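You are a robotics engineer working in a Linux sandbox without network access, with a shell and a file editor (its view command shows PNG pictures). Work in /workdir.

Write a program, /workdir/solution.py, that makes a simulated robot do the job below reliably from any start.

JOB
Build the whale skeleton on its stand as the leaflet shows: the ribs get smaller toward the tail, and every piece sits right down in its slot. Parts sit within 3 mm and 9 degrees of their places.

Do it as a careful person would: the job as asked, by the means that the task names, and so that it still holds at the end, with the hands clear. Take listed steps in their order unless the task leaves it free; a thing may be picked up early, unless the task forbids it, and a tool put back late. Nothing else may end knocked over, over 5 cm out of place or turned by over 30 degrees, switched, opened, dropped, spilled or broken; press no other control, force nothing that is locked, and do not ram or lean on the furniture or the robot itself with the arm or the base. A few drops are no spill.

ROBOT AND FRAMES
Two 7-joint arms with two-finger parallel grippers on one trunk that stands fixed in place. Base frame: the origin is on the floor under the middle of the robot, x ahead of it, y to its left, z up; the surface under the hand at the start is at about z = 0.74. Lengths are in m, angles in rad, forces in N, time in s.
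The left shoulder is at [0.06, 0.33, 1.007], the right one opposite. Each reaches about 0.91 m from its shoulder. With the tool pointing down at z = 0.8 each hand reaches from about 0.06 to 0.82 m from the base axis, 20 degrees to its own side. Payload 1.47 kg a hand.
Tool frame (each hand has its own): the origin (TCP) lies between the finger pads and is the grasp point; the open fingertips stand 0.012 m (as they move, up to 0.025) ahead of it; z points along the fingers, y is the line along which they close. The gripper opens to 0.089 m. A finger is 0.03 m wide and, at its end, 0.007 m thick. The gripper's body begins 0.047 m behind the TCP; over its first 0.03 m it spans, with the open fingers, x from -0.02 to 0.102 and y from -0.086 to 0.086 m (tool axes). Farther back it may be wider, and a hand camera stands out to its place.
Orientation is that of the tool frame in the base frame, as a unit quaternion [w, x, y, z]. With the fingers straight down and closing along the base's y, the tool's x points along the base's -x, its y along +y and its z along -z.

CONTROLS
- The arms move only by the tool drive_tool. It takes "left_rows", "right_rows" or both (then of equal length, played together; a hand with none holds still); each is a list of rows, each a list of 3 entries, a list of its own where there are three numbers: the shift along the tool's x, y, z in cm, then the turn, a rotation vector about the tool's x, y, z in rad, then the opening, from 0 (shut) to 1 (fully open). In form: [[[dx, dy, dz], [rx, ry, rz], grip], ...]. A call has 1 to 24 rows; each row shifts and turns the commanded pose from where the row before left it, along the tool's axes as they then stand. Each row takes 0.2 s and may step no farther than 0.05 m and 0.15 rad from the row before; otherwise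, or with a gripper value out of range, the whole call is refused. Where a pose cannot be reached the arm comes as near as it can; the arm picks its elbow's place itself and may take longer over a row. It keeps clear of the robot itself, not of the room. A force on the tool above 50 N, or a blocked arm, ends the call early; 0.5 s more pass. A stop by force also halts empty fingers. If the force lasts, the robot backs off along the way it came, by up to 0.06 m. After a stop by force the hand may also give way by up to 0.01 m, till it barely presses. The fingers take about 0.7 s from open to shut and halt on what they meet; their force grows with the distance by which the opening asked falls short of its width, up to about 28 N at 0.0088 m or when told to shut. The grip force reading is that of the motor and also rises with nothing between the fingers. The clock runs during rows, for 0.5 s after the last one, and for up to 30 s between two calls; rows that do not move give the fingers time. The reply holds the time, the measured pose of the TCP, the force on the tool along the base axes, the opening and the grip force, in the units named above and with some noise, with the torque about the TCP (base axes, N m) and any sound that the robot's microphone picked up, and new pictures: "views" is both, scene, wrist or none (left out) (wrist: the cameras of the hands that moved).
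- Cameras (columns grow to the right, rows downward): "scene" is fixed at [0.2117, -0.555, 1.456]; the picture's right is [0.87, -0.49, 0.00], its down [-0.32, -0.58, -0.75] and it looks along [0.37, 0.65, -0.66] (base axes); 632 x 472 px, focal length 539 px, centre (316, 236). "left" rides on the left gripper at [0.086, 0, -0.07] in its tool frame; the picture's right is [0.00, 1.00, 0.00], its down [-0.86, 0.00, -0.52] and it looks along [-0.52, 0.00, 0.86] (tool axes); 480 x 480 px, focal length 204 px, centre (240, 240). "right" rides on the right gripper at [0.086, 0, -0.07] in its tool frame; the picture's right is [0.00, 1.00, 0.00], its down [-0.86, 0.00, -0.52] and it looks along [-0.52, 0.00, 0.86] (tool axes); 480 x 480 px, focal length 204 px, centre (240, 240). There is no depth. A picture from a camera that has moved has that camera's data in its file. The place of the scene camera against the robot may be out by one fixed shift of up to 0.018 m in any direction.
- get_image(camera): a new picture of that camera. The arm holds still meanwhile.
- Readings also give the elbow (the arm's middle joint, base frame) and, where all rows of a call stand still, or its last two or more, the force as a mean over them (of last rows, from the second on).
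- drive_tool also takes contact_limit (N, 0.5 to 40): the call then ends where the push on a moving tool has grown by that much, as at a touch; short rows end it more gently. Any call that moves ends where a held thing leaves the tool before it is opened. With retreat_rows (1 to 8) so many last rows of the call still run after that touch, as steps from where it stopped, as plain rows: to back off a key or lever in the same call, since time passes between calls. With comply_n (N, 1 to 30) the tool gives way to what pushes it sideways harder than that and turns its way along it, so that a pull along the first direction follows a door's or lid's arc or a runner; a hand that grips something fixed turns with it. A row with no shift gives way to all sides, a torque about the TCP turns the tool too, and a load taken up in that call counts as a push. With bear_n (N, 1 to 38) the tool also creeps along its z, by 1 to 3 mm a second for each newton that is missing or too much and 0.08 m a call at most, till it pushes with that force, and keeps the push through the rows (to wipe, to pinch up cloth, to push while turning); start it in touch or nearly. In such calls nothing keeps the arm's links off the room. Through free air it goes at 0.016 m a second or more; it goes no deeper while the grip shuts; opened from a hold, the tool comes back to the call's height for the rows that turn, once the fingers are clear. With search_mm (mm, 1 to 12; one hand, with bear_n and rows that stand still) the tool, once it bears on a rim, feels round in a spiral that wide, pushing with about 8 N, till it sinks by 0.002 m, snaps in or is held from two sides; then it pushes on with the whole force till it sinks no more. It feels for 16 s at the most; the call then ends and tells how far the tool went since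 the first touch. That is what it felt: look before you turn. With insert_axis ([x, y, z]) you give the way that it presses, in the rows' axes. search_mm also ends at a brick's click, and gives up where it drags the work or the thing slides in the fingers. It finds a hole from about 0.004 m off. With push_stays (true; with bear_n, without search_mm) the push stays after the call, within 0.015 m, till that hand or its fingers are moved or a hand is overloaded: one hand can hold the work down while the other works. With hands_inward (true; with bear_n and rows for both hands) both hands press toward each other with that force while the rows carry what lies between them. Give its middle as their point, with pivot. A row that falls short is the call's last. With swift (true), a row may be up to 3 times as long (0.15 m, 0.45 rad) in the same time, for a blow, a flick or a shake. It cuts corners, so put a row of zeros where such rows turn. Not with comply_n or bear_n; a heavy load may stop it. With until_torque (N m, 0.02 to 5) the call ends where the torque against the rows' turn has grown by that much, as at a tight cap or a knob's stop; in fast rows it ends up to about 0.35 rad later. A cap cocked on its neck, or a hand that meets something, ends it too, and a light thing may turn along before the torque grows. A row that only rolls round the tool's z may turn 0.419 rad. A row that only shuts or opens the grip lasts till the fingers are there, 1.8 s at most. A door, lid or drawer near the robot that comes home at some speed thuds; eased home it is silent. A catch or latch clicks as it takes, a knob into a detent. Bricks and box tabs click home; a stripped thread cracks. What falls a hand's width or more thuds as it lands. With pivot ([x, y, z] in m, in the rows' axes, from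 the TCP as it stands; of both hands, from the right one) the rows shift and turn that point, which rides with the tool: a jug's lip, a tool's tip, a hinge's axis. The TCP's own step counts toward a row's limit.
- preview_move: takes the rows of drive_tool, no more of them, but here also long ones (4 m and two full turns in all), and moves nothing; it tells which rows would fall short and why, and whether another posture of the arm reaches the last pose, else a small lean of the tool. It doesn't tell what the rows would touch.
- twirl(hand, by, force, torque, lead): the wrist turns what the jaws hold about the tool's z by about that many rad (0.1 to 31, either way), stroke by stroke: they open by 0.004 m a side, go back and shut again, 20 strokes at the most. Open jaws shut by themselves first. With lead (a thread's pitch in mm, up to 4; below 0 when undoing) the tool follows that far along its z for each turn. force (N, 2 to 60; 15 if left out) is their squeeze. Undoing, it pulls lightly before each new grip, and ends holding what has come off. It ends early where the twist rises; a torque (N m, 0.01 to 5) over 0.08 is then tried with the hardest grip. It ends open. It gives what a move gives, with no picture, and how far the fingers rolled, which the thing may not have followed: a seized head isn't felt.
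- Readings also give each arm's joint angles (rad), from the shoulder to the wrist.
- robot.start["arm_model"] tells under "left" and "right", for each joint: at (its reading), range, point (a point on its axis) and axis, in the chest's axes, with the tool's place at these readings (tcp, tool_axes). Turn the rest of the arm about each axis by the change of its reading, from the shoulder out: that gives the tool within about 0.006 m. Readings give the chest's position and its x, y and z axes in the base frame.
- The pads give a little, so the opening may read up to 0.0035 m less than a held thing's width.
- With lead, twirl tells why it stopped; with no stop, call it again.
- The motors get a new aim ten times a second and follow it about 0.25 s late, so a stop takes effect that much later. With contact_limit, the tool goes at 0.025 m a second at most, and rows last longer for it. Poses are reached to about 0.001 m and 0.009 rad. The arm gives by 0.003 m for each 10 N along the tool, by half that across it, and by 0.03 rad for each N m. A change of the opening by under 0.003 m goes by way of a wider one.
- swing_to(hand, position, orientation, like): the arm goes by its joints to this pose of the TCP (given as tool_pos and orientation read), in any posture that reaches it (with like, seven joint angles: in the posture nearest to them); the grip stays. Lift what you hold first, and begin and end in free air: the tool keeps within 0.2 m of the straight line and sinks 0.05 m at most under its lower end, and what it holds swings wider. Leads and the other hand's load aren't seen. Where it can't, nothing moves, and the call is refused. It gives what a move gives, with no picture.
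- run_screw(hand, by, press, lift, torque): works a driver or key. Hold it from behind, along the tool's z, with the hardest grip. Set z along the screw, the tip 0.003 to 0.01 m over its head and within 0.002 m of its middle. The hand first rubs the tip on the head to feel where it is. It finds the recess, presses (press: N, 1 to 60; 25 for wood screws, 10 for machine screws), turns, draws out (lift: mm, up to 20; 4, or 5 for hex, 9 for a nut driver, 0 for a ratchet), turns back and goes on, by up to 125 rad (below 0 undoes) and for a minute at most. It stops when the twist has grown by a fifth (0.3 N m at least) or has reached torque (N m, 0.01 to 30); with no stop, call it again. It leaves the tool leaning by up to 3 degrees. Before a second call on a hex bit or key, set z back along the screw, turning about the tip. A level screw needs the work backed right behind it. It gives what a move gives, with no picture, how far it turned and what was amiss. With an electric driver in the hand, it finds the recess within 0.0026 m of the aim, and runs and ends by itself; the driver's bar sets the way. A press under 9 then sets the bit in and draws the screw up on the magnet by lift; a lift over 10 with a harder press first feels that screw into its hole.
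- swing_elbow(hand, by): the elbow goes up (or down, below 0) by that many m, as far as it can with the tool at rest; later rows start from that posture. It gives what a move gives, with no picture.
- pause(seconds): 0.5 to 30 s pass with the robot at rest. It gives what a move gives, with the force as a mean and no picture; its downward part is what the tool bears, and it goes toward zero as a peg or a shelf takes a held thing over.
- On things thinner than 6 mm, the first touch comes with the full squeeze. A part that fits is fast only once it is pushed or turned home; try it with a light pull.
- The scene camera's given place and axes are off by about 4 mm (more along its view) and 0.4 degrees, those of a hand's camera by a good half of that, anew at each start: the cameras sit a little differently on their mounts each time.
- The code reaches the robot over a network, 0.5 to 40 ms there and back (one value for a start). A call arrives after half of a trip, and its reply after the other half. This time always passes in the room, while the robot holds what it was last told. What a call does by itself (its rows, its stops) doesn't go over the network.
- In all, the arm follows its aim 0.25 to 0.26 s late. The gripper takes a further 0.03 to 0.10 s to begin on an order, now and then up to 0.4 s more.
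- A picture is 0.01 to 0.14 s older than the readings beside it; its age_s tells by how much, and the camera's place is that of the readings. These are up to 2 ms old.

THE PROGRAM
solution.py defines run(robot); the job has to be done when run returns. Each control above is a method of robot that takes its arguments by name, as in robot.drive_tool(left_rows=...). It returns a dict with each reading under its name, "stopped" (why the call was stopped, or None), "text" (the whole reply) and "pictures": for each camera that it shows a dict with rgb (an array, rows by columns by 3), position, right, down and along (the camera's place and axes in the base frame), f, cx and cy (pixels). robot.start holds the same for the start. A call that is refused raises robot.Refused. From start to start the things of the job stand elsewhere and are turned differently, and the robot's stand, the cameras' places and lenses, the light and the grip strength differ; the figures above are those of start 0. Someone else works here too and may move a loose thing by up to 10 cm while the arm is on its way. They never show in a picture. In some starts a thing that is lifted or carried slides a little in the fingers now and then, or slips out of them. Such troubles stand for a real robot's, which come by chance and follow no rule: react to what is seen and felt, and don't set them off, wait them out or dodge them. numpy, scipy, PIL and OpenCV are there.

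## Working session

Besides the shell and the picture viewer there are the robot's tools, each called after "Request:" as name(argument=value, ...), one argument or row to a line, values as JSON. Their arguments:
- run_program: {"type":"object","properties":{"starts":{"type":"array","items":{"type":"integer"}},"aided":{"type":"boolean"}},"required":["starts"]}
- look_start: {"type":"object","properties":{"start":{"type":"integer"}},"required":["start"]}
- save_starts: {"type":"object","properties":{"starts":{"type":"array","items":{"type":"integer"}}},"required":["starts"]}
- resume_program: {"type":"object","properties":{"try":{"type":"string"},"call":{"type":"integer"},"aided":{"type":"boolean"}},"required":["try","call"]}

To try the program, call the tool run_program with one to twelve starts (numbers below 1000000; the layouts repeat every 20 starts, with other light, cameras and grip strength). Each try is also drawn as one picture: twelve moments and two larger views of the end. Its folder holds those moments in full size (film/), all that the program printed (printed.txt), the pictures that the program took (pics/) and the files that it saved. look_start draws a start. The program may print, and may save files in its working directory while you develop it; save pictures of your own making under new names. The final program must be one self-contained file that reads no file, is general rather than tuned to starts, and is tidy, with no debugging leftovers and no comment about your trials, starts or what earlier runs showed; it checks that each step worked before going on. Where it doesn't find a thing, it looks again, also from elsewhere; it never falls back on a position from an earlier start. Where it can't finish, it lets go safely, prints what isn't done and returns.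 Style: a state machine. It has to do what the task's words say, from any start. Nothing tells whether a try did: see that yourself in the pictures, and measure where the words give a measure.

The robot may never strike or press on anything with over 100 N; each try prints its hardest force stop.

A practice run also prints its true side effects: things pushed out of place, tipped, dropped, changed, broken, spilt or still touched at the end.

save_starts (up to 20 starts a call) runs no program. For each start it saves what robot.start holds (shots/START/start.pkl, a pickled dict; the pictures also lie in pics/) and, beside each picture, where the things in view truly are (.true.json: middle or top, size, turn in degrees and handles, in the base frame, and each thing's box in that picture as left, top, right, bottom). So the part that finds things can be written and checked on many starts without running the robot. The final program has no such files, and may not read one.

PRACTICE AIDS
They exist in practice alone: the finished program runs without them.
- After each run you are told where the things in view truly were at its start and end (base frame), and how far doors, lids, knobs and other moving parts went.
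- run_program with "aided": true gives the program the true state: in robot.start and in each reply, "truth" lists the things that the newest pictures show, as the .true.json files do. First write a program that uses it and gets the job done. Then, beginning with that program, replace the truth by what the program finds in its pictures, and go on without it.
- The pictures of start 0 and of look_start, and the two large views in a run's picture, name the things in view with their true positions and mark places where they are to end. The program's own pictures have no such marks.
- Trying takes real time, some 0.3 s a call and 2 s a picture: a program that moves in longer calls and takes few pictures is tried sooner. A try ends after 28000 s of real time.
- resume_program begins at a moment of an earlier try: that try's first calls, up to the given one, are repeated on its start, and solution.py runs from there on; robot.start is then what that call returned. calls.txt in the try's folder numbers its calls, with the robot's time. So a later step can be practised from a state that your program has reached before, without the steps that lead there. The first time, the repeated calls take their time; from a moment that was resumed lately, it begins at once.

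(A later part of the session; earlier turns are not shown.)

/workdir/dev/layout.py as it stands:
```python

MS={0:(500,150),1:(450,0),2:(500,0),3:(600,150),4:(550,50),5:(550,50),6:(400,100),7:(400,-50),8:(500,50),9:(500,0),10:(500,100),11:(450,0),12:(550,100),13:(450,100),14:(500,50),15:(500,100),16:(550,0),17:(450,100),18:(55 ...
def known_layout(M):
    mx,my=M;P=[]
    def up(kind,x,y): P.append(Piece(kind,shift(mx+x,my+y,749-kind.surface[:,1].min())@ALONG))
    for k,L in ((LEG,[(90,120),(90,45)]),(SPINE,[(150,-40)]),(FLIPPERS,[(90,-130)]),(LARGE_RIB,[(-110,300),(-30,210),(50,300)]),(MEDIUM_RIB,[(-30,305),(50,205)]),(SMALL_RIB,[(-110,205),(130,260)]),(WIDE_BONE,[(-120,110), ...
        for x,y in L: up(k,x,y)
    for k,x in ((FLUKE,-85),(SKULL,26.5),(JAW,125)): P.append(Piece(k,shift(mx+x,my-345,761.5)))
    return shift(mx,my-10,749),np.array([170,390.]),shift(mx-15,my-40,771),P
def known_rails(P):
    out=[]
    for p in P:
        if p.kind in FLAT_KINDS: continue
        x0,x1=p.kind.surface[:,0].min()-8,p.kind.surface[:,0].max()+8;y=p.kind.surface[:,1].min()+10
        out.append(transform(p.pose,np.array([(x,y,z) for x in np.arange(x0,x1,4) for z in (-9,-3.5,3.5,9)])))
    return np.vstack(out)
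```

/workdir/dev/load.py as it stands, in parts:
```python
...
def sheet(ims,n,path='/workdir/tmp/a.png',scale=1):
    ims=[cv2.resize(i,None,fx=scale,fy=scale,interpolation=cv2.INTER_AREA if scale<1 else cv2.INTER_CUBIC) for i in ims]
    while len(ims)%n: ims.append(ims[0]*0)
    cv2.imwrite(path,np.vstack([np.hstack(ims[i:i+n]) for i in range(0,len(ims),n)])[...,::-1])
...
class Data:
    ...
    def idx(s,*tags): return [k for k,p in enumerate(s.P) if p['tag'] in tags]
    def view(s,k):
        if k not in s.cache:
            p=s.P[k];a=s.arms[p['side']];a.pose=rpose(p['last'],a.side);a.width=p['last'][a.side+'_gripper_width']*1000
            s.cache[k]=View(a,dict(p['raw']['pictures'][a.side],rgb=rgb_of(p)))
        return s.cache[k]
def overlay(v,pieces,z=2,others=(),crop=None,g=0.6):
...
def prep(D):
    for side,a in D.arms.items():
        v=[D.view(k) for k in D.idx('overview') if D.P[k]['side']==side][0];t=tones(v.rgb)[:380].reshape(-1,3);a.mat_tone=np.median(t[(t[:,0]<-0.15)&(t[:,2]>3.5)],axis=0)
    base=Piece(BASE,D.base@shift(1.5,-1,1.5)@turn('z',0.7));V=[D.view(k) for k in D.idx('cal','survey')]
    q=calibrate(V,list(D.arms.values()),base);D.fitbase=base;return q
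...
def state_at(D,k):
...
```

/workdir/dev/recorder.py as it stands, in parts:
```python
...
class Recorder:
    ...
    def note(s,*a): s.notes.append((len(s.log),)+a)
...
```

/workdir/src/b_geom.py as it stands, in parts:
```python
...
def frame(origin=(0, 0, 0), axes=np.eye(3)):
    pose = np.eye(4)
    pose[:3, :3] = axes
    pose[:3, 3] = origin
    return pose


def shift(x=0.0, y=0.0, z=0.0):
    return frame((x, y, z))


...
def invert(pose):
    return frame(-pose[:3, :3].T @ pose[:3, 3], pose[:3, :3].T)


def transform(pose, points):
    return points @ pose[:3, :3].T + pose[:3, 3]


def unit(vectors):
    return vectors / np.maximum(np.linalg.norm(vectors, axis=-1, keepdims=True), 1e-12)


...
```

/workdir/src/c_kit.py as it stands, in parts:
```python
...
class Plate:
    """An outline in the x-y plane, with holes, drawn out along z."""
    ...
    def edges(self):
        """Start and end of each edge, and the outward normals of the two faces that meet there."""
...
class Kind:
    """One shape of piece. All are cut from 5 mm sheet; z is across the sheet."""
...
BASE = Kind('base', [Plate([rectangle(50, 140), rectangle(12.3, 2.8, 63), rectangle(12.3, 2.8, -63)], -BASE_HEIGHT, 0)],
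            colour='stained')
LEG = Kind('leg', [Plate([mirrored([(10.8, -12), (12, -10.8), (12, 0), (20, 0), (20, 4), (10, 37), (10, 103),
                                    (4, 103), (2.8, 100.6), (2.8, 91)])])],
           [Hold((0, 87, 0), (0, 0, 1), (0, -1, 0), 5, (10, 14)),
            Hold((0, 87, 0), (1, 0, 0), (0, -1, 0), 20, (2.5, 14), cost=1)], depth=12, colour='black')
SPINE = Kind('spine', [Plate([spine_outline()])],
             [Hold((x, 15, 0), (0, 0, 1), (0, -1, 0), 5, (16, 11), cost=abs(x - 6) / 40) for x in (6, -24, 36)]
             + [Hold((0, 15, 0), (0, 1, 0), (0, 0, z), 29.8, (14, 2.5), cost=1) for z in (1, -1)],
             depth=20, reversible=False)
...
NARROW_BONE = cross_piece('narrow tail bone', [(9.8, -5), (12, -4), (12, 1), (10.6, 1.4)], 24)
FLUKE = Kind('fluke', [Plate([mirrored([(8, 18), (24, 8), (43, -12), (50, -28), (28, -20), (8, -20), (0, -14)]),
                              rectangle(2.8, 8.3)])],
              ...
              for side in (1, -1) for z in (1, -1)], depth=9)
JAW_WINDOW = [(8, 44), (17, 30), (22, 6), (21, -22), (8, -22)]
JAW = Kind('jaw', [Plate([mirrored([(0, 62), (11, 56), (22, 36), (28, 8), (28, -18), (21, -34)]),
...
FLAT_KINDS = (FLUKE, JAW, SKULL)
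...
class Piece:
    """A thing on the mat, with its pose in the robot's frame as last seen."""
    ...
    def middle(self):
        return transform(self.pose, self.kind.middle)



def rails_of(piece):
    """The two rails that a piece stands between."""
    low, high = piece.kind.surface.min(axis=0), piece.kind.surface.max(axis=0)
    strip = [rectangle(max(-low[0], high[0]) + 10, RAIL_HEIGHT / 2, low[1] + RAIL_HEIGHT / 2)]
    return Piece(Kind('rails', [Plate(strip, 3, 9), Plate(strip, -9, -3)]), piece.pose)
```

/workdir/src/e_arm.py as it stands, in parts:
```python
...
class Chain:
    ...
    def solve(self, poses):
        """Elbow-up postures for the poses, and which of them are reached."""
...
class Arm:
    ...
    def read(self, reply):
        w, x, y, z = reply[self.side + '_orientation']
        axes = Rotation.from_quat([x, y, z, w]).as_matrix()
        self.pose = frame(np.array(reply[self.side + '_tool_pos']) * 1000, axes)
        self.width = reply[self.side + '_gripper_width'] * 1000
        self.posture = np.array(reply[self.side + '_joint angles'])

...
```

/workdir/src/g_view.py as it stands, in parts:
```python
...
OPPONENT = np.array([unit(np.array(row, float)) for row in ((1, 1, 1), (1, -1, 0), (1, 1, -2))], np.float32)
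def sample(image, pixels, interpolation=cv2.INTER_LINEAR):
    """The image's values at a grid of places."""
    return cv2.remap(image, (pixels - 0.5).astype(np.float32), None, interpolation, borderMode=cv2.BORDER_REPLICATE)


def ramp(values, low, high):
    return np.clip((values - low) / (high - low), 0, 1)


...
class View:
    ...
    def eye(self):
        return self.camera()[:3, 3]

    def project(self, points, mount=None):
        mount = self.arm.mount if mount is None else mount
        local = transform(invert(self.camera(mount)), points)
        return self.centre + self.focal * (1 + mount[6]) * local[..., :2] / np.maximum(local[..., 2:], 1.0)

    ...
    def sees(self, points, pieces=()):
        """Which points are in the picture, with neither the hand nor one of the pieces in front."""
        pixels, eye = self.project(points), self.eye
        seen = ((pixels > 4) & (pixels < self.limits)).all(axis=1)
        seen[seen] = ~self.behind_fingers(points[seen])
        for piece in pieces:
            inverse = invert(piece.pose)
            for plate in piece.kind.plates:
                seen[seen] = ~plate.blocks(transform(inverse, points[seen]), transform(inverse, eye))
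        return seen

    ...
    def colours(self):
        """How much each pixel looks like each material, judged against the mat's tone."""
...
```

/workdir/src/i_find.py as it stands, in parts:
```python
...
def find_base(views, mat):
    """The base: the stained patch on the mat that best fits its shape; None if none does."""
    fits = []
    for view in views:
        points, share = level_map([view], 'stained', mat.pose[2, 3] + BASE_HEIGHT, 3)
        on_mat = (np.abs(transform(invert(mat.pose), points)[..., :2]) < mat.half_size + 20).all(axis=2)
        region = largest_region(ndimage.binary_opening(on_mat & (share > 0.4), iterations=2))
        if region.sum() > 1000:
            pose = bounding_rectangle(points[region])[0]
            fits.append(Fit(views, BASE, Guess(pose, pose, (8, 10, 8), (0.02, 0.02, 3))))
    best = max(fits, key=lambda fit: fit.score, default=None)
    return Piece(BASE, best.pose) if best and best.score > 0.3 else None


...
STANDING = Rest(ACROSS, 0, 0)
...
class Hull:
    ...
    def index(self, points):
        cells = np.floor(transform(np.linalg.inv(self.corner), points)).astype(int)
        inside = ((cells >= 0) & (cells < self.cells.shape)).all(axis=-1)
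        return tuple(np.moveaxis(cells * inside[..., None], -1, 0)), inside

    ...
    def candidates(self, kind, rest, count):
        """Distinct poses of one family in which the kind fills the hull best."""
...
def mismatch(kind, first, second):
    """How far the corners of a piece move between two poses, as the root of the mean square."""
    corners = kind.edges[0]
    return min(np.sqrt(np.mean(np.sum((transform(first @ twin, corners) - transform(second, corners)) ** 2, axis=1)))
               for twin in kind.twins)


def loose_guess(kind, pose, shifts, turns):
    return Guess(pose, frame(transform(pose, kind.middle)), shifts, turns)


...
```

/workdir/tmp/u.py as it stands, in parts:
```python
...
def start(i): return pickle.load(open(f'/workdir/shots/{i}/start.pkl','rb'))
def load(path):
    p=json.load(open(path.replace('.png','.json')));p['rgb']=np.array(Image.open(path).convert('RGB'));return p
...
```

View /workdir/tmp/a.png

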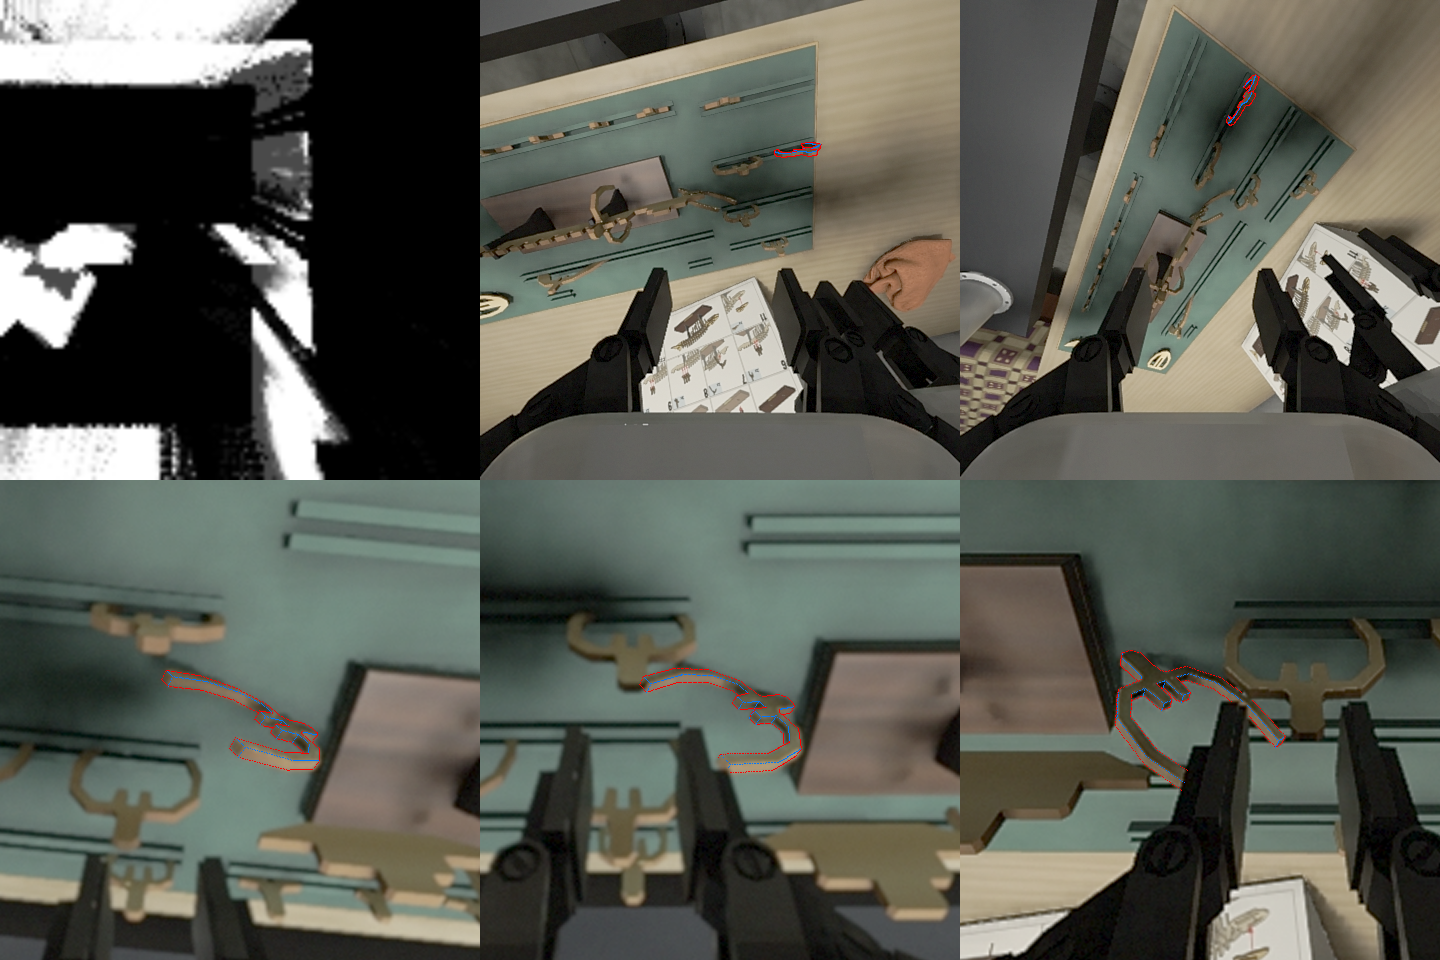

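```bash
cd /workdir; cat > src/h_fit.py <<'E'

# ---------------------------------------------------------------- fitting shapes to pictures

RANDOM = np.random.default_rng(0)
BRIGHTNESS_WEIGHT = {'wood': 0.4, 'black': 0.8, 'stained': 0.1}  # the base's edges have a dark bevel


def motions(steps):
    """A pose for each row of shifts and rotation vectors."""
    poses = np.tile(np.eye(4), (len(steps), 1, 1))
    poses[:, :3, :3], poses[:, :3, 3] = Rotation.from_rotvec(steps[:, 3:]).as_matrix(), steps[:, :3]
    return poses


def transform_each(poses, points):
    return points @ poses[:, :3, :3].swapaxes(1, 2) + poses[:, None, :3, 3]


class Leeway:
    """How far something may have moved: spreads along and about the axes of a pivot frame."""

    def __init__(self, pivot, shifts, turns):
        self.pivot = pivot
        self.spread = np.maximum(np.r_[shifts, np.radians(turns)], 1e-5)

    def motions(self, deviations):
        """The motions, in the robot's frame, for deviations that are counted in spreads."""
        return self.pivot @ motions(np.atleast_2d(deviations) * self.spread) @ invert(self.pivot)


class Outline:
    """Points on those edges of a piece that a view shows, and where the picture has them."""

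    SPACING = 2.5  # pixels

    def __init__(self, view, piece, others):
        self.view, self.colour = view, piece.kind.colour
        starts, ends = transform(piece.pose, piece.kind.edges[:2])
        first, second = piece.kind.edges[2:] @ piece.pose[:3, :3].T
        first_faces, second_faces = (((view.eye - starts) * normals).sum(axis=1) > 0 for normals in (first, second))
        outer = first_faces != second_faces
        shown = outer | first_faces & ((first * second).sum(axis=1) < 0.6)
        lengths = np.linalg.norm(view.project(ends) - view.project(starts), axis=1)
        counts = (np.minimum(lengths, 600) / self.SPACING).astype(int) * shown
        edge = np.repeat(np.arange(len(counts)), counts)
        share = (np.arange(len(edge)) - np.repeat(np.cumsum(counts) - counts, counts) + 0.5) / counts[edge]
        points = starts[edge] + share[:, None] * (ends - starts)[edge]
        seen = view.sees(points, others)
        self.points, self.edge, self.outer = points[seen], edge[seen], outer[edge[seen]]
        self.pixels = view.project(self.points)
        along, outward = (view.project(self.points + 0.01 * unit(direction)[self.edge]) - self.pixels
                          for direction in (ends - starts, first + second))
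        self.tangents = unit(along)
        normals = self.tangents[:, ::-1] * [1, -1]
        self.normals = normals * np.sign((normals * outward).sum(axis=1) + 1e-12)[:, None]

    def __len__(self):
        return len(self.points)

    def agreement(self, moves, step=1):
        """For each motion, how many of the points lie on edges of the right direction and colour."""
        pixels = self.view.project(transform_each(moves, self.points[::step]))
        normals, outer = self.normals[::step], self.outer[::step]
        x, y = normals.T
        edge = (sample(self.view.grain, pixels) * np.c_[1.5 * x * x - 0.5, 3 * x * y, 1.5 * y * y - 0.5]).sum(axis=2)
        inside, outside = (sample(self.view.colours[self.colour], pixels + side * outer[:, None] * normals)
                           for side in (-1.6, 1.6))
        return len(self) * (edge * (0.3 + 0.7 * inside) + 0.4 * (inside - outside) + 0.3 * (inside - 1)).mean(axis=1)

    def measure(self, reach):
        """Finds the picture's edge within reach pixels of each point, and how much to trust it."""
        steps = np.arange(-reach - 1, reach + 1.01, 0.25)
        lines = self.pixels[:, None] + steps[:, None] * self.normals[:, None]
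        profiles = sum(sample(self.view.rgb, lines + aside * self.tangents[:, None], cv2.INTER_CUBIC)
                       for aside in (-0.8, 0, 0.8)) / 3 @ OPPONENT.T * [BRIGHTNESS_WEIGHT[self.colour], 1, 1]
        slopes = np.linalg.norm(profiles[:, 6:] - profiles[:, :-6], axis=2)
        before, here, after, steps = slopes[:, :-2], slopes[:, 1:-1], slopes[:, 2:], steps[4:-4]
        peaks = np.where((here >= before) & (here > after), here * np.exp(-0.5 * (steps / (0.6 * reach)) ** 2), 0)
        best = np.arange(len(self)), peaks.argmax(axis=1)
        bend = np.minimum(before[best] - 2 * here[best] + after[best], -1e-6)
        offsets = steps[best[1]] + np.clip(0.125 * (before[best] - after[best]) / bend, -0.25, 0.25)
        self.found = self.pixels + offsets[:, None] * self.normals
        _, near = cKDTree(self.pixels).query(self.found, k=[min(k, len(self)) for k in range(1, 6)])
        parallel = np.abs((self.normals[near] * self.normals[:, None]).sum(axis=2)) > 0.8
        to_rival = np.abs(((self.found[:, None] - self.pixels[near]) * self.normals[near]).sum(axis=2))
        lead = np.where(parallel & (self.edge[near] != self.edge[:, None]), to_rival, 99).min(axis=1) - np.abs(offsets)
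        self.weights = (peaks[best] > 0) * ramp(here[best], 2, 10) * ramp(lead, 0, 2.5)

    def errors(self, move, mount=None):
        return ((self.view.project(transform(move, self.points), mount) - self.found) * self.normals).sum(axis=1)


def outlines_of(views, pieces, others=(), reach=None):
    outlines = [Outline(view, piece, [*pieces, *others]) for view in views for piece in pieces]
    outlines = [outline for outline in outlines if len(outline) > 3]
    for outline in outlines if reach else ():
        outline.measure(reach)
    return outlines


def robust_solve(errors, weights, start, tolerance):
    """Least squares on pixel errors, for unknowns that are counted in spreads of their prior."""
    unknowns = start.copy()
    first = errors(unknowns)
    jacobian = np.array([errors(unknowns + 1e-3 * step) - first for step in np.eye(len(start))]).T / 1e-3
    for _ in range(6):
        left = first + jacobian @ (unknowns - start)
        weighted = jacobian.T * weights / (1 + (left / tolerance) ** 2) / (0.25 + tolerance ** 2)
        information = weighted @ jacobian + np.eye(len(start))
        unknowns -= np.linalg.solve(information, weighted @ left + unknowns)
    return unknowns, np.linalg.inv(information)


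class Fit:
    """The one motion of some pieces, within a leeway, that best agrees with the views."""

    STRAYING = 0.004  # what a squared spread of deviation costs, against the share of agreeing points

    def __init__(self, views, pieces, leeway, others=(), tries=3):
        self.views, self.pieces, self.leeway = views, pieces, leeway
        self.others = [other for other in others if other not in pieces]
        results = [self.refine(start) for start in self.rough_starts(tries)]
        self.score, self.count, deviations, covariance = max(
            results, key=lambda result: result[0] - self.STRAYING * result[2] @ result[2])
        self.motion = leeway.motions(deviations)[0]
        self.pose = self.motion @ pieces[0].pose
        self.deviation = deviations * leeway.spread
        self.doubt = np.sqrt(np.diag(covariance)) * leeway.spread

    def rough_starts(self, count):
        """A few distinct deviations that agree best with the pictures."""
        outlines = outlines_of(self.views, self.pieces, self.others)
        points = np.vstack([outline.points for outline in outlines] + [self.leeway.pivot[:3, 3]])

        def ranked(pool):
            moves = self.leeway.motions(pool)
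            agreement = sum(outline.agreement(moves, 1 + len(points) // 500) for outline in outlines) / len(points)
            return pool[np.argsort(self.STRAYING * (pool ** 2).sum(axis=1) - agreement)]

        pool = RANDOM.normal(size=(500, 6)) * RANDOM.uniform(0.1, 1.5, (500, 1))
        for width in (0.35, 0.15):
            pool = ranked(pool)[:25]
            pool = np.vstack([pool, (pool + width * RANDOM.normal(size=(10, 25, 6))).reshape(-1, 6)])
        pool = ranked(pool)[:100]
        places = transform_each(self.leeway.motions(pool), points[::10])
        chosen = [0]
        for k in range(len(pool)):
            if len(chosen) < count and np.linalg.norm(places[chosen] - places[k], axis=2).mean(axis=1).min() > 1.5:
                chosen.append(k)
        return pool[chosen]

    def refine(self, deviations):
        def move(unknowns):
            return self.leeway.motions(unknowns)[0] @ invert(motion)

        for reach in (2.5, 1.75, 1.25):
            motion = self.leeway.motions(deviations)[0]
            moved = [Piece(piece.kind, motion @ piece.pose) for piece in self.pieces]
            outlines = outlines_of(self.views, moved, self.others, reach)
            if not outlines:
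                return 0.0, 0, np.zeros(6), np.eye(6)
            deviations, covariance = robust_solve(
                lambda unknowns: np.concatenate([outline.errors(move(unknowns)) for outline in outlines]),
                np.concatenate([outline.weights for outline in outlines]), deviations, reach / 4)
        count = sum(map(len, outlines))
        score = sum(outline.agreement(move(deviations)[None])[0] for outline in outlines) / (count + 10)
        return score, count, deviations, covariance


MOUNT_SPREAD = np.array([2.5, 2.5, 2.5, 0.004, 0.004, 0.004, 0.004])


def calibrate(views, arms, base):
    """Finds how the cameras sit on their mounts, with the base's pose. Tells the share of edge points that fit."""
    leeway, first_pose = Leeway(base.pose, (5, 5, 5), (0.02, 0.02, 3)), base.pose

    def unpack(unknowns):
        return leeway.motions(unknowns[:6])[0] @ first_pose, dict(zip(arms, unknowns[6:].reshape(-1, 7) * MOUNT_SPREAD))

    def errors(unknowns):
        pose, mounts = unpack(unknowns)
        return np.concatenate([outline.errors(pose @ invert(base.pose), mounts[outline.view.arm]) for outline in outlines])

    unknowns = np.concatenate([np.zeros(6)] + [arm.mount / MOUNT_SPREAD for arm in arms])
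    for reach in (6, 4, 3, 2, 1.5, 1.5):
        outlines = outlines_of(views, [base], (), reach)
        unknowns, _ = robust_solve(errors, np.concatenate([outline.weights for outline in outlines]), unknowns, reach / 4)
        share = np.mean(np.abs(errors(unknowns)) < 0.6)
        base.pose, mounts = unpack(unknowns)
        for arm in arms:
            arm.mount = mounts[arm]
    return share
E
python3 - <<'E'
s=open('/workdir/src/c_kit.py').read()
s=s.replace("[Plate(strip, 3, 9), Plate(strip, -9, -3)]), piece.pose)","[Plate(strip, 3, 9), Plate(strip, -9, -3)], colour='mat'), piece.pose)")
a=s.index("FLUKE = Kind(");b=s.index("JAW_WINDOW")
open('/workdir/src/c_kit.py','w').write(s)
s=open('/workdir/src/g_view.py').read()
s=s.replace("""        for piece in pieces:
            inverse = invert(piece.pose)
""","""        sights = unit(points - eye)
        for piece in pieces:
            to_middle = piece.middle - eye
            if not (seen & (np.linalg.norm(np.cross(sights, to_middle), axis=1) < piece.kind.radius)).any():
                continue
            inverse = invert(piece.pose)
""")
open('/workdir/src/g_view.py','w').write(s)
s=open('/workdir/src/i_find.py').read()
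s=s.replace("fits.append(Fit(views, BASE, Guess(pose, pose, (8, 10, 8), (0.02, 0.02, 3))))","fits.append(Fit(views, [Piece(BASE, pose)], Leeway(pose, (8, 10, 8), (0.02, 0.02, 3))))")
a=s.index("def loose_guess");s=s[:a]+'''def fit_loose(views, piece, shifts, turns, others):
    """Fits a piece that is not held, in the views nearest to it."""
    nearest = sorted((view for view in views if view.sees(piece.middle[None])[0]),
                     key=lambda view: np.linalg.norm(view.eye - piece.middle))[:8]
    return Fit(nearest, [piece], Leeway(frame(piece.middle), shifts, turns), others)


def find_piece(views, hull, kind, known, rests):
    """A piece of one kind in the hull, checked against the edges in the views; None if there is none."""
    yaw = np.degrees(3 / kind.radius) + 1
    fits = []
    for rest in rests:
        tilt = 1.5 if rest is STANDING else 2 * yaw
        for pose in hull.candidates(kind, rest, 4):
            piece = Piece(kind, pose)
            rails = [rails_of(piece)] if rest is STANDING else []
            fit = fit_loose(views, piece, (3, 3, 4 if rest.lift else 1), (tilt, tilt, yaw), known + rails)
            facing = sum(abs(unit(view.eye - piece.middle) @ fit.pose[:3, 2]) > 0.25 for view in fit.views)
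            print('      dbg', kind.name, rest.tilt, rest.lift, round(fit.score, 2), fit.count, fit.pose[:3, 3])
            if fit.count > 100 and facing and not any(
                    other.kind is kind and mismatch(kind, fit.pose, other.pose) < 4 for other in known):
                fits.append(fit)
                if fit.score > 0.62 and rest is STANDING:
                    break
        if any(fit.score > 0.62 for fit in fits):
            break
    best = max(fits, key=lambda fit: fit.score, default=None)
    return Piece(kind, best.pose) if best and best.score > 0.5 else None
'''
open('/workdir/src/i_find.py','w').write(s)
E
cat > tmp/v10.py <<'E'
exec(open('/workdir/dev/load.py').read())
D=Data(sys.argv[1]);prep(D);ims=[]
for k in D.idx('above','engaged','spine'):
    v=D.view(k);known,cur,note=state_at(D,k);tag=D.P[k]['tag'];t=time.time()
    if tag=='spine': cur.pose=note[5];cur.step=1;known.append(cur);held=[]
    else:
        g=[j for j in D.idx('grip') if j<k][-1];held=[Piece(cur.kind,v.tool@invert(D.view(g).tool)@cur.pose)]
    fb=Fit([v],[D.fitbase],Leeway(D.fitbase.pose,(2,2,.3),(0,0,1)),known+held)
    s=f"{k} {v.arm.side[0]} {tag:7} {note[2][:22]:22} base {fb.deviation[:2]} {np.degrees(fb.deviation[5]):.2f} s{fb.score:.2f} n{fb.count}"
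    sp=[p for p in known if p.kind is SPINE and p.step]
    if sp:
        W=sp+[p for p in known if p.step and p.kind not in (LEG,SPINE)+FLAT_KINDS]
        piv=D.base@shift(z=100)
        f=Fit([v],sp,Leeway(piv,(1,1,.4),(.05,.5,.4)),known+held,1);s+=f" | spine {f.deviation[:3]} {np.degrees(f.deviation[5]):.2f} s{f.score:.2f} n{f.count}"
        y=transform(invert(D.base),v.tool[:3,3])[1]
        if abs(y)>63:
            f=Fit([v],W,Leeway(D.base@shift(0,np.sign(y)*63,91),(.5,.3,.2),(3,.3,.3)),known+held);s+=f" | pitch {np.degrees(f.deviation[3]):.2f}±{np.degrees(f.doubt[3]):.2f} s{f.score:.2f} n{f.count} T{[q['tilt'] for q in D.P[k]['truth'] if 'spine' in q['name']]}"
    if held and tag=='above':
        f=Fit([v],held,Leeway(v.tool@shift(z=15),(.6,.3,3),(.5,1.5,.7)),known);s+=f"\n          hand {f.deviation[:3]} {np.degrees(f.deviation[3:])} s{f.score:.2f} n{f.count} doubt {f.doubt[:3]}"
    print(s,round(time.time()-t,1))
E
python3 tmp/v10.py 013_start3 > tmp/o1.txt & python3 tmp/v10.py 013_start7 > tmp/o2.txt; wait; cat tmp/o1.txt tmp/o2.txt
```

```text
23 l above   front leg              base [-0.02  0.13] 0.06 s0.73 n445
          hand [-0.05 -0.    0.72] [0.25 0.14 0.01] s0.49 n88 doubt [0.58 0.14 0.46] 0.2
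29 l above   rear leg               base [-0.15 -0.  ] -0.14 s0.64 n433
          hand [-0.13 -0.45  0.55] [-0.45 -0.14 -0.3 ] s0.55 n84 doubt [0.58 0.13 0.65] 0.2
35 l above   spine                  base [-0.1   0.12] 0.07 s1.07 n225
          hand [-0.38 -0.19  0.09] [-0.02 -0.01 -0.03] s0.57 n359 doubt [0.07 0.15 0.26] 0.3
36 l engaged spine                  base [0.11 0.12] 0.05 s1.11 n225 0.1
39 l spine   spine                  base [ 0.4  -0.33] 0.05 s0.67 n361 | spine [-0.16 -0.39 -0.45] 0.15 s0.79 n590 0.2
40 l spine   spine                  base [0.19 0.11] 0.05 s1.09 n221 | spine [-0.04 -0.23 -0.28] 0.09 s0.77 n542 0.2
44 l above   large rib in notch 2   base [ 0.1  -1.26] 0.01 s0.93 n149 | spine [-0.23 -0.16 -0.26] 0.20 s0.65 n267 | pitch 0.13±0.13 s0.65 n267 T[0]
          hand [-0.54 -0.23  0.43] [-0.21  0.37 -0.1 ] s0.68 n213 doubt [0.33 0.13 0.36] 0.2
45 l engaged large rib in notch 2   base [-0.02 -1.59] 0.03 s0.86 n156 | spine [-0.22  0.58 -0.34] 0.07 s0.75 n310 | pitch 0.32±0.10 s0.74 n310 T[0] 0.3
51 l above   large rib in notch 3   base [ 0.   -0.55] 0.03 s0.95 n125 | spine [-0.25 -0.34 -0.39] 0.09 s0.66 n272
          hand [-0.73 -0.01  0.43] [ 0.1  -0.19  0.04] s0.64 n208 doubt [0.37 0.15 0.38] 0.2
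52 l engaged large rib in notch 3   base [ 0.09 -0.14] 0.03 s0.95 n125 | spine [ 0.   -0.76 -0.39] 0.21 s0.67 n301 0.3
58 l above   large rib in notch 4   base [ 0.07 -0.49] 0.03 s0.94 n133 | spine [-0.51 -0.38 -0.37] -0.03 s0.70 n244
          hand [-0.57 -0.25  0.68] [-0.11  0.19 -0.09] s0.69 n201 doubt [0.34 0.14 0.38] 0.2
59 l engaged large rib in notch 4   base [0.12 0.11] -0.00 s0.95 n130 | spine [-0.2   0.33 -0.67] 0.11 s0.68 n265 0.2
65 l above   medium rib in notch 5  base [ 0.   -0.09] 0.04 s0.94 n141 | spine [-0.47 -0.25 -0.36] 0.04 s0.59 n236
          hand [-0.52 -0.09  0.53] [-0.15 -0.02 -0.17] s0.61 n185 doubt [0.37 0.14 0.42] 0.2
66 l engaged medium rib in notch 5  base [-0.04 -0.23] -0.01 s0.93 n146 | spine [-0.23  0.68 -0.61] 0.08 s0.61 n240 0.1
72 l above   medium rib in notch 6  base [-0.05 -0.41] 0.04 s0.98 n169 | spine [-0.48 -0.39 -0.2 ] 0.02 s0.48 n216
          hand [-0.36 -0.07  0.83] [ 0.12 -0.82 -0.04] s0.60 n182 doubt [0.36 0.12 0.38] 0.2
73 l engaged medium rib in notch 6  base [ 0.01 -0.26] 0.06 s0.95 n171 | spine [-0.42 -0.87 -0.49] -0.04 s0.52 n226 0.1
79 l above   small rib in notch 7   base [-0.21 -0.15] 0.07 s0.99 n218 | spine [-0.41 -0.2  -0.1 ] 0.11 s0.36 n201
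          hand [-0.25 -0.29  1.46] [ 0.12 -1.66 -0.1 ] s0.56 n159 doubt [0.42 0.14 0.45] 0.3
80 l engaged small rib in notch 7   base [-0.08  0.51] 0.05 s0.94 n177 | spine [-0.49  0.04 -0.48] 0.03 s0.42 n206 0.2
86 l above   small rib in notch 8   base [0.05 0.  ] 0.05 s0.92 n177 | spine [-0.25 -0.31 -0.16] 0.05 s0.31 n162
          hand [-0.41 -0.39  1.22] [ 0.19 -0.88 -0.21] s0.57 n154 doubt [0.43 0.14 0.47] 0.2
87 l engaged small rib in notch 8   base [ 0.03 -0.91] 0.06 s1.00 n182 | spine [ 0.25  0.55 -0.01] 0.30 s0.34 n147 0.2
93 l above   flipper piece in notch base [0.1  0.47] 0.09 s0.97 n184 | spine [ 0.1   0.05 -0.13] 0.14 s0.41 n146 | pitch 0.01±0.06 s0.69 n1179 T[0]
          hand [-0.4   0.09 -0.16] [-0.32  0.04  0.05] s0.83 n240 doubt [0.29 0.13 0.31] 0.4
94 l engaged flipper piece in notch base [ 0.42 -0.85] 0.20 s0.98 n119 | spine [ 0.45  0.12 -0.43] 0.14 s0.37 n144 | pitch 0.03±0.04 s0.69 n1313 T[0] 0.4
100 l above   wide tail bone in notc base [-0.24 -0.71] 0.06 s0.99 n207 | spine [-0.51  0.16  0.08] 0.06 s0.23 n148
          hand [-0.19  0.06  3.29] [-0.11 -4.68  0.05] s0.63 n95 doubt [0.52 0.12 0.58] 0.3
101 l engaged wide tail bone in notc base [-0.03 -0.53] 0.03 s0.94 n188 | spine [-0.14  0.43  0.09] 0.23 s0.28 n140 0.3
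105 r above   wide tail bone in notc base [0.13 0.24] -0.02 s1.00 n221 | spine [ 0.03 -0.59  0.04] -0.05 s0.28 n127 | pitch 0.18±0.05 s0.51 n1075 T[0]
          hand [-0.34  0.06  0.53] [-0.24 -1.37  0.24] s0.53 n101 doubt [0.51 0.14 0.6 ] 0.7
106 r engaged wide tail bone in notc base [-0.17  0.13] -0.07 s0.99 n205 | spine [-0.33 -0.17 -0.28] -0.00 s0.25 n153 | pitch 0.19±0.04 s0.55 n1192 T[0] 0.7
112 r above   wide tail bone in notc base [0.16 0.73] -0.05 s1.01 n251 | spine [ 0.14 -0.72  0.05] 0.00 s0.28 n111 | pitch 0.22±0.06 s0.51 n970 T[0]
          hand [-0.28  0.11  0.22] [-0.   -1.    0.17] s0.52 n99 doubt [0.52 0.16 0.6 ] 0.4
113 r engaged wide tail bone in notc base [ 0.12 -0.14] -0.09 s1.00 n258 | spine [-0.27 -0.79 -0.26] -0.17 s0.20 n136 | pitch 0.31±0.04 s0.52 n1087 T[0] 0.4
118 r above   narrow tail bone in no base [ 0.01 -0.1 ] -0.04 s1.00 n280 | spine [-0.07 -0.69  0.03] -0.00 s0.30 n114 | pitch 0.45±0.06 s0.55 n914 T[0]
          hand [-0.12  0.08 -0.52] [-0.1  -0.13  0.1 ] s0.46 n57 doubt [0.55 0.17 0.67] 0.4
119 r engaged narrow tail bone in no base [0.1  0.45] -0.09 s1.03 n275 | spine [-0.13 -0.76 -0.06] -0.12 s0.19 n137 | pitch 0.15±0.04 s0.57 n1042 T[0] 0.5
125 l above   narrow tail bone in no base [0.01 0.2 ] 0.10 s1.01 n283 | spine [-0.26 -0.41 -0.04] -0.20 s0.20 n120 | pitch -0.07±0.07 s0.54 n885 T[0]
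          hand [-0.27 -0.06  1.05] [ 0.07 -1.83 -0.16] s0.40 n55 doubt [0.55 0.18 0.62] 0.4
126 l engaged narrow tail bone in no base [-0.04  0.18] 0.03 s0.96 n300 | spine [-0.22  0.05 -0.  ] 0.39 s0.14 n132 | pitch 0.01±0.05 s0.48 n1006 T[0] 0.5
130 r above   fluke                  base [1.52 0.69] -0.02 s0.92 n245 | spine [ 0.71  0.04 -0.14] -0.14 s0.57 n131 | pitch 0.58±0.11 s0.65 n702 T[0]
          hand [-0.4  -0.11 -1.61] [-0.04 -0.18 -0.69] s0.18 n245 doubt [0.39 0.19 0.52] 0.5
131 r engaged fluke                  base [1.39 0.19] -0.16 s0.88 n253 | spine [ 0.88 -0.59 -0.15] -0.60 s0.44 n147 | pitch 1.89±0.10 s0.61 n651 T[1] 0.4
136 r above   jaw                    base [ 0.   -0.45] 0.07 s0.07 n34 | spine [-3.11  0.07 -0.  ] 1.27 s0.64 n72 | pitch 0.48±0.21 s0.35 n331 T[0]
          hand [-0.01  0.25  0.07] [-0.1   2.15 -0.2 ] s0.72 n616 doubt [0.14 0.06 0.17] 0.4
137 r engaged jaw                    base [0.09 0.29] 0.04 s0.07 n39 | spine [ 0.21 -0.03  0.02] -0.07 s0.10 n86 | pitch -0.13±0.21 s0.33 n324 T[1] 0.4
141 r above   skull                  base [ 1.19 -0.  ] 0.05 s-0.13 n34 | spine [ 0.22 -0.   -0.  ] -0.07 s0.06 n44 | pitch 0.15±0.45 s-0.01 n455 T[0]
          hand [-0.25  0.73  0.49] [-0.07  0.92 -0.3 ] s0.75 n375 doubt [0.17 0.06 0.16] 0.7
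142 r engaged skull                  base [ 0.82 -0.  ] -0.11 s-0.05 n34 | spine [ 0.48 -0.48  0.  ] -0.17 s0.11 n50 | pitch -1.65±0.33 s-0.03 n420 T[1] 0.4
23 l above   front leg              base [-0.05 -0.08] 0.04 s0.56 n464
          hand [ 0.05 -0.44 -0.38] [ 0.28  1.16 -0.43] s0.56 n83 doubt [0.58 0.14 0.51] 0.2
29 l above   rear leg               base [-0.26 -0.25] 0.00 s0.47 n426
          hand [-0.17 -0.12 -1.41] [-0.4  -0.19 -0.04] s0.52 n85 doubt [0.58 0.14 0.48] 0.2
35 r above   spine                  base [-0.03  0.08] 0.01 s1.05 n267
          hand [ 0.87  0.37 -0.79] [ 0.2  -0.32  0.18] s0.68 n360 doubt [0.04 0.12 0.09] 0.3
36 r engaged spine                  base [-0.08  0.18] -0.01 s1.04 n294 0.1
39 r spine   spine                  base [-0.05 -0.34] -0.03 s0.52 n377 | spine [-0.39 -0.02  0.15] -0.02 s0.83 n610 0.2
40 r spine   spine                  base [0.13 0.05] 0.05 s1.05 n231 | spine [-0.01  0.45  0.39] -0.02 s0.78 n259 | pitch 0.28±0.15 s0.78 n256 T[0] 0.3
44 l above   large rib in notch 2   base [ 0.25 -0.33] 0.00 s0.76 n248 | spine [0.19 0.41 0.3 ] 0.04 s0.73 n271 | pitch -0.35±0.19 s0.74 n267 T[0]
          hand [-0.45 -0.62 -1.06] [ 0.2   0.01 -0.27] s0.83 n207 doubt [0.34 0.15 0.37] 0.3
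45 l engaged large rib in notch 2   base [-0.13 -0.37] 0.03 s0.82 n235 | spine [-0.77  1.85  0.85] 0.15 s0.76 n435 | pitch -3.66±0.20 s0.70 n427 T[3] 0.5
60 l above   large rib in notch 4   base [-5.85  0.71] -0.15 s0.56 n179 | spine [-0.18  0.36 -0.09] -0.02 s0.64 n189 | pitch -0.42±0.23 s0.67 n363 T[0]
          hand [-0.55 -0.13 -0.98] [ 0.02  0.53 -0.03] s0.77 n210 doubt [0.32 0.12 0.35] 0.3
61 l engaged large rib in notch 4   base [-5.75  0.63] -0.08 s0.55 n179 | spine [-0.16  0.16 -0.04] 0.01 s0.64 n190 | pitch -0.42±0.23 s0.68 n364 T[0] 0.3
76 l above   medium rib in notch 6  base [-0.01 -0.24] 0.00 s0.60 n196 | spine [-0.01  0.26  0.29] 0.19 s0.74 n272
          hand [ 0.02  0.61 -0.8 ] [-0.32 -0.01 -0.  ] s0.76 n176 doubt [0.37 0.17 0.41] 0.2
77 l engaged medium rib in notch 6  base [0.03 0.05] 0.06 s0.79 n200 | spine [0.24 0.16 0.15] 0.11 s0.67 n281 0.2
83 r above   small rib in notch 7   base [ 0.05 -0.56] -0.00 s0.91 n188 | spine [ 0.19  0.53 -0.04] 0.07 s0.73 n233
          hand [-0.11  0.16  0.13] [0.09 0.22 0.13] s0.70 n166 doubt [0.39 0.1  0.44] 0.3
84 r engaged small rib in notch 7   base [0.01 0.19] -0.01 s0.97 n189 | spine [ 0.07  0.48 -0.08] 0.06 s0.74 n243 0.1
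90 l above   small rib in notch 8   base [-0.08  0.41] -0.02 s0.72 n184 | spine [-0.03 -0.13  0.09] 0.08 s0.44 n188
          hand [-0.08  1.04 -0.26] [-1.29 -1.44  0.32] s0.49 n138 doubt [0.51 0.18 0.57] 0.5
91 l engaged small rib in notch 8   base [0.11 0.31] -0.03 s0.77 n209 | spine [ 0.07 -0.97 -0.08] 0.09 s0.50 n210 0.4
96 l above   flipper piece in notch base [-0.26  0.18] 0.05 s0.73 n213 | spine [-0.19  0.22  0.27] 0.15 s0.58 n184 | pitch -0.18±0.06 s0.54 n944 T[0]
          hand [-0.2  -0.62 -0.86] [ 1.24  0.92 -0.11] s0.72 n225 doubt [0.35 0.24 0.39] 0.8
97 l engaged flipper piece in notch base [-0.13 -1.59] 0.03 s0.69 n188 | spine [-0.04  0.43  0.13] 0.19 s0.61 n193 | pitch -0.21±0.05 s0.55 n1035 T[0] 0.5
103 r above   wide tail bone in notc base [-0.01 -0.12] 0.00 s1.03 n228 | spine [0.07 0.63 0.06] 0.10 s0.77 n265
          hand [-0.05  0.66  0.07] [-0.31 -0.37 -0.02] s0.64 n98 doubt [0.52 0.13 0.55] 0.3
104 r engaged wide tail bone in notc base [ 0.22 -0.49] 0.01 s1.02 n220 | spine [1.16 1.09 0.17] 0.37 s0.79 n264 0.2
109 r above   wide tail bone in notc base [-0.01 -0.37] -0.03 s1.06 n238 | spine [-0.    0.44  0.09] 0.15 s0.70 n209 | pitch 0.14±0.08 s0.41 n918 T[0]
          hand [-0.06 -0.63  0.96] [ 0.33 -1.78  0.07] s0.71 n97 doubt [0.5  0.12 0.55] 0.5
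110 r engaged wide tail bone in notc base [0.01 0.56] 0.02 s1.05 n240 | spine [ 0.08 -0.92  0.28] 0.08 s0.61 n178 | pitch 3.24±0.07 s0.50 n1033 T[4] 0.6
116 r above   wide tail bone in notc base [ 0.19 -0.27] 0.03 s1.00 n263 | spine [ 0.15 -0.88  0.04] 0.12 s0.58 n153 | pitch 3.46±0.10 s0.59 n819 T[4]
          hand [-0.15  0.05  0.03] [ 0.05 -0.69 -0.12] s0.59 n98 doubt [0.47 0.1  0.53] 0.4
117 r engaged wide tail bone in notc base [-0.07  0.29] 0.06 s1.04 n281 | spine [-0.01 -0.03  0.07] 0.13 s0.60 n161 | pitch 3.39±0.07 s0.62 n950 T[4] 0.7
122 r above   narrow tail bone in no base [0.13 0.41] 0.03 s0.99 n269 | spine [ 0.11 -1.04  0.27] 0.00 s0.61 n121 | pitch 3.65±0.06 s0.70 n927 T[4]
          hand [-0.02  0.03 -0.13] [-0.21 -0.22 -0.05] s0.46 n69 doubt [0.52 0.14 0.59] 0.5
123 r engaged narrow tail bone in no base [0.19 0.29] 0.06 s1.03 n276 | spine [ 0.03  0.02 -0.05] 0.07 s0.58 n148 | pitch 4.52±0.04 s0.69 n1064 T[4] 0.6
129 l above   narrow tail bone in no base [-0.29  0.3 ] -0.01 s0.84 n280 | spine [-0.09  0.19  0.05] 0.06 s0.22 n117 | pitch 0.25±0.08 s0.46 n858 T[0]
          hand [-0.03 -0.25 -2.01] [ 0.15  0.58 -0.13] s0.05 n59 doubt [0.57 0.23 0.77] 0.5
130 l engaged narrow tail bone in no base [ 0.13 -0.07] 0.02 s0.76 n301 | spine [-0.7  -0.89  0.  ] 0.44 s0.37 n193 | pitch 6.37±0.07 s0.43 n988 T[6] 0.5
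145 r above   jaw                    base [0.07 0.12] 0.01 s0.51 n63 | spine [-1.06 -0.65  0.03] 0.36 s-0.15 n71 | pitch -0.31±0.11 s0.48 n512 T[0]
          hand [ 1.31  1.43 -0.26] [-0.6  -0.17 -0.67] s0.82 n577 doubt [0.09 0.03 0.11] 0.5
146 r engaged jaw                    base [0.04 0.03] 0.00 s0.34 n48 | spine [-2.52 -0.02  0.02] 0.87 s0.66 n82 | pitch -0.25±0.11 s0.48 n481 T[0] 0.5
152 r above   skull                  base [0.12 0.16] -0.05 s0.25 n60 | spine [0. 0. 0.] 0.00 s0.00 n0 | pitch -0.25±0.10 s0.59 n504 T[0]
          hand [ 0.75  0.77 -0.3 ] [ 0.08 -0.56  0.12] s0.68 n447 doubt [0.08 0.06 0.1 ] 0.5
153 r engaged skull                  base [-0.1   0.04] 0.02 s0.33 n56 | spine [-1.02  0.27 -0.06] 0.38 s-0.01 n22 | pitch -1.77±0.11 s0.48 n509 T[1] 0.3
```

```bash
cd /workdir; cat > tmp/v11.py <<'E'
exec(open('/workdir/dev/load.py').read())
D=Data('013_start7');prep(D);ims=[]
for k in (60,44,145):
    v=D.view(k);known,cur,note=state_at(D,k)
    ims.append(overlay(v,[D.fitbase]+[p for p in known if p.kind is SPINE],2,known)[:720,240:720])
sheet(ims,3)
E
python3 tmp/v11.py
```

```text
(no output)
```

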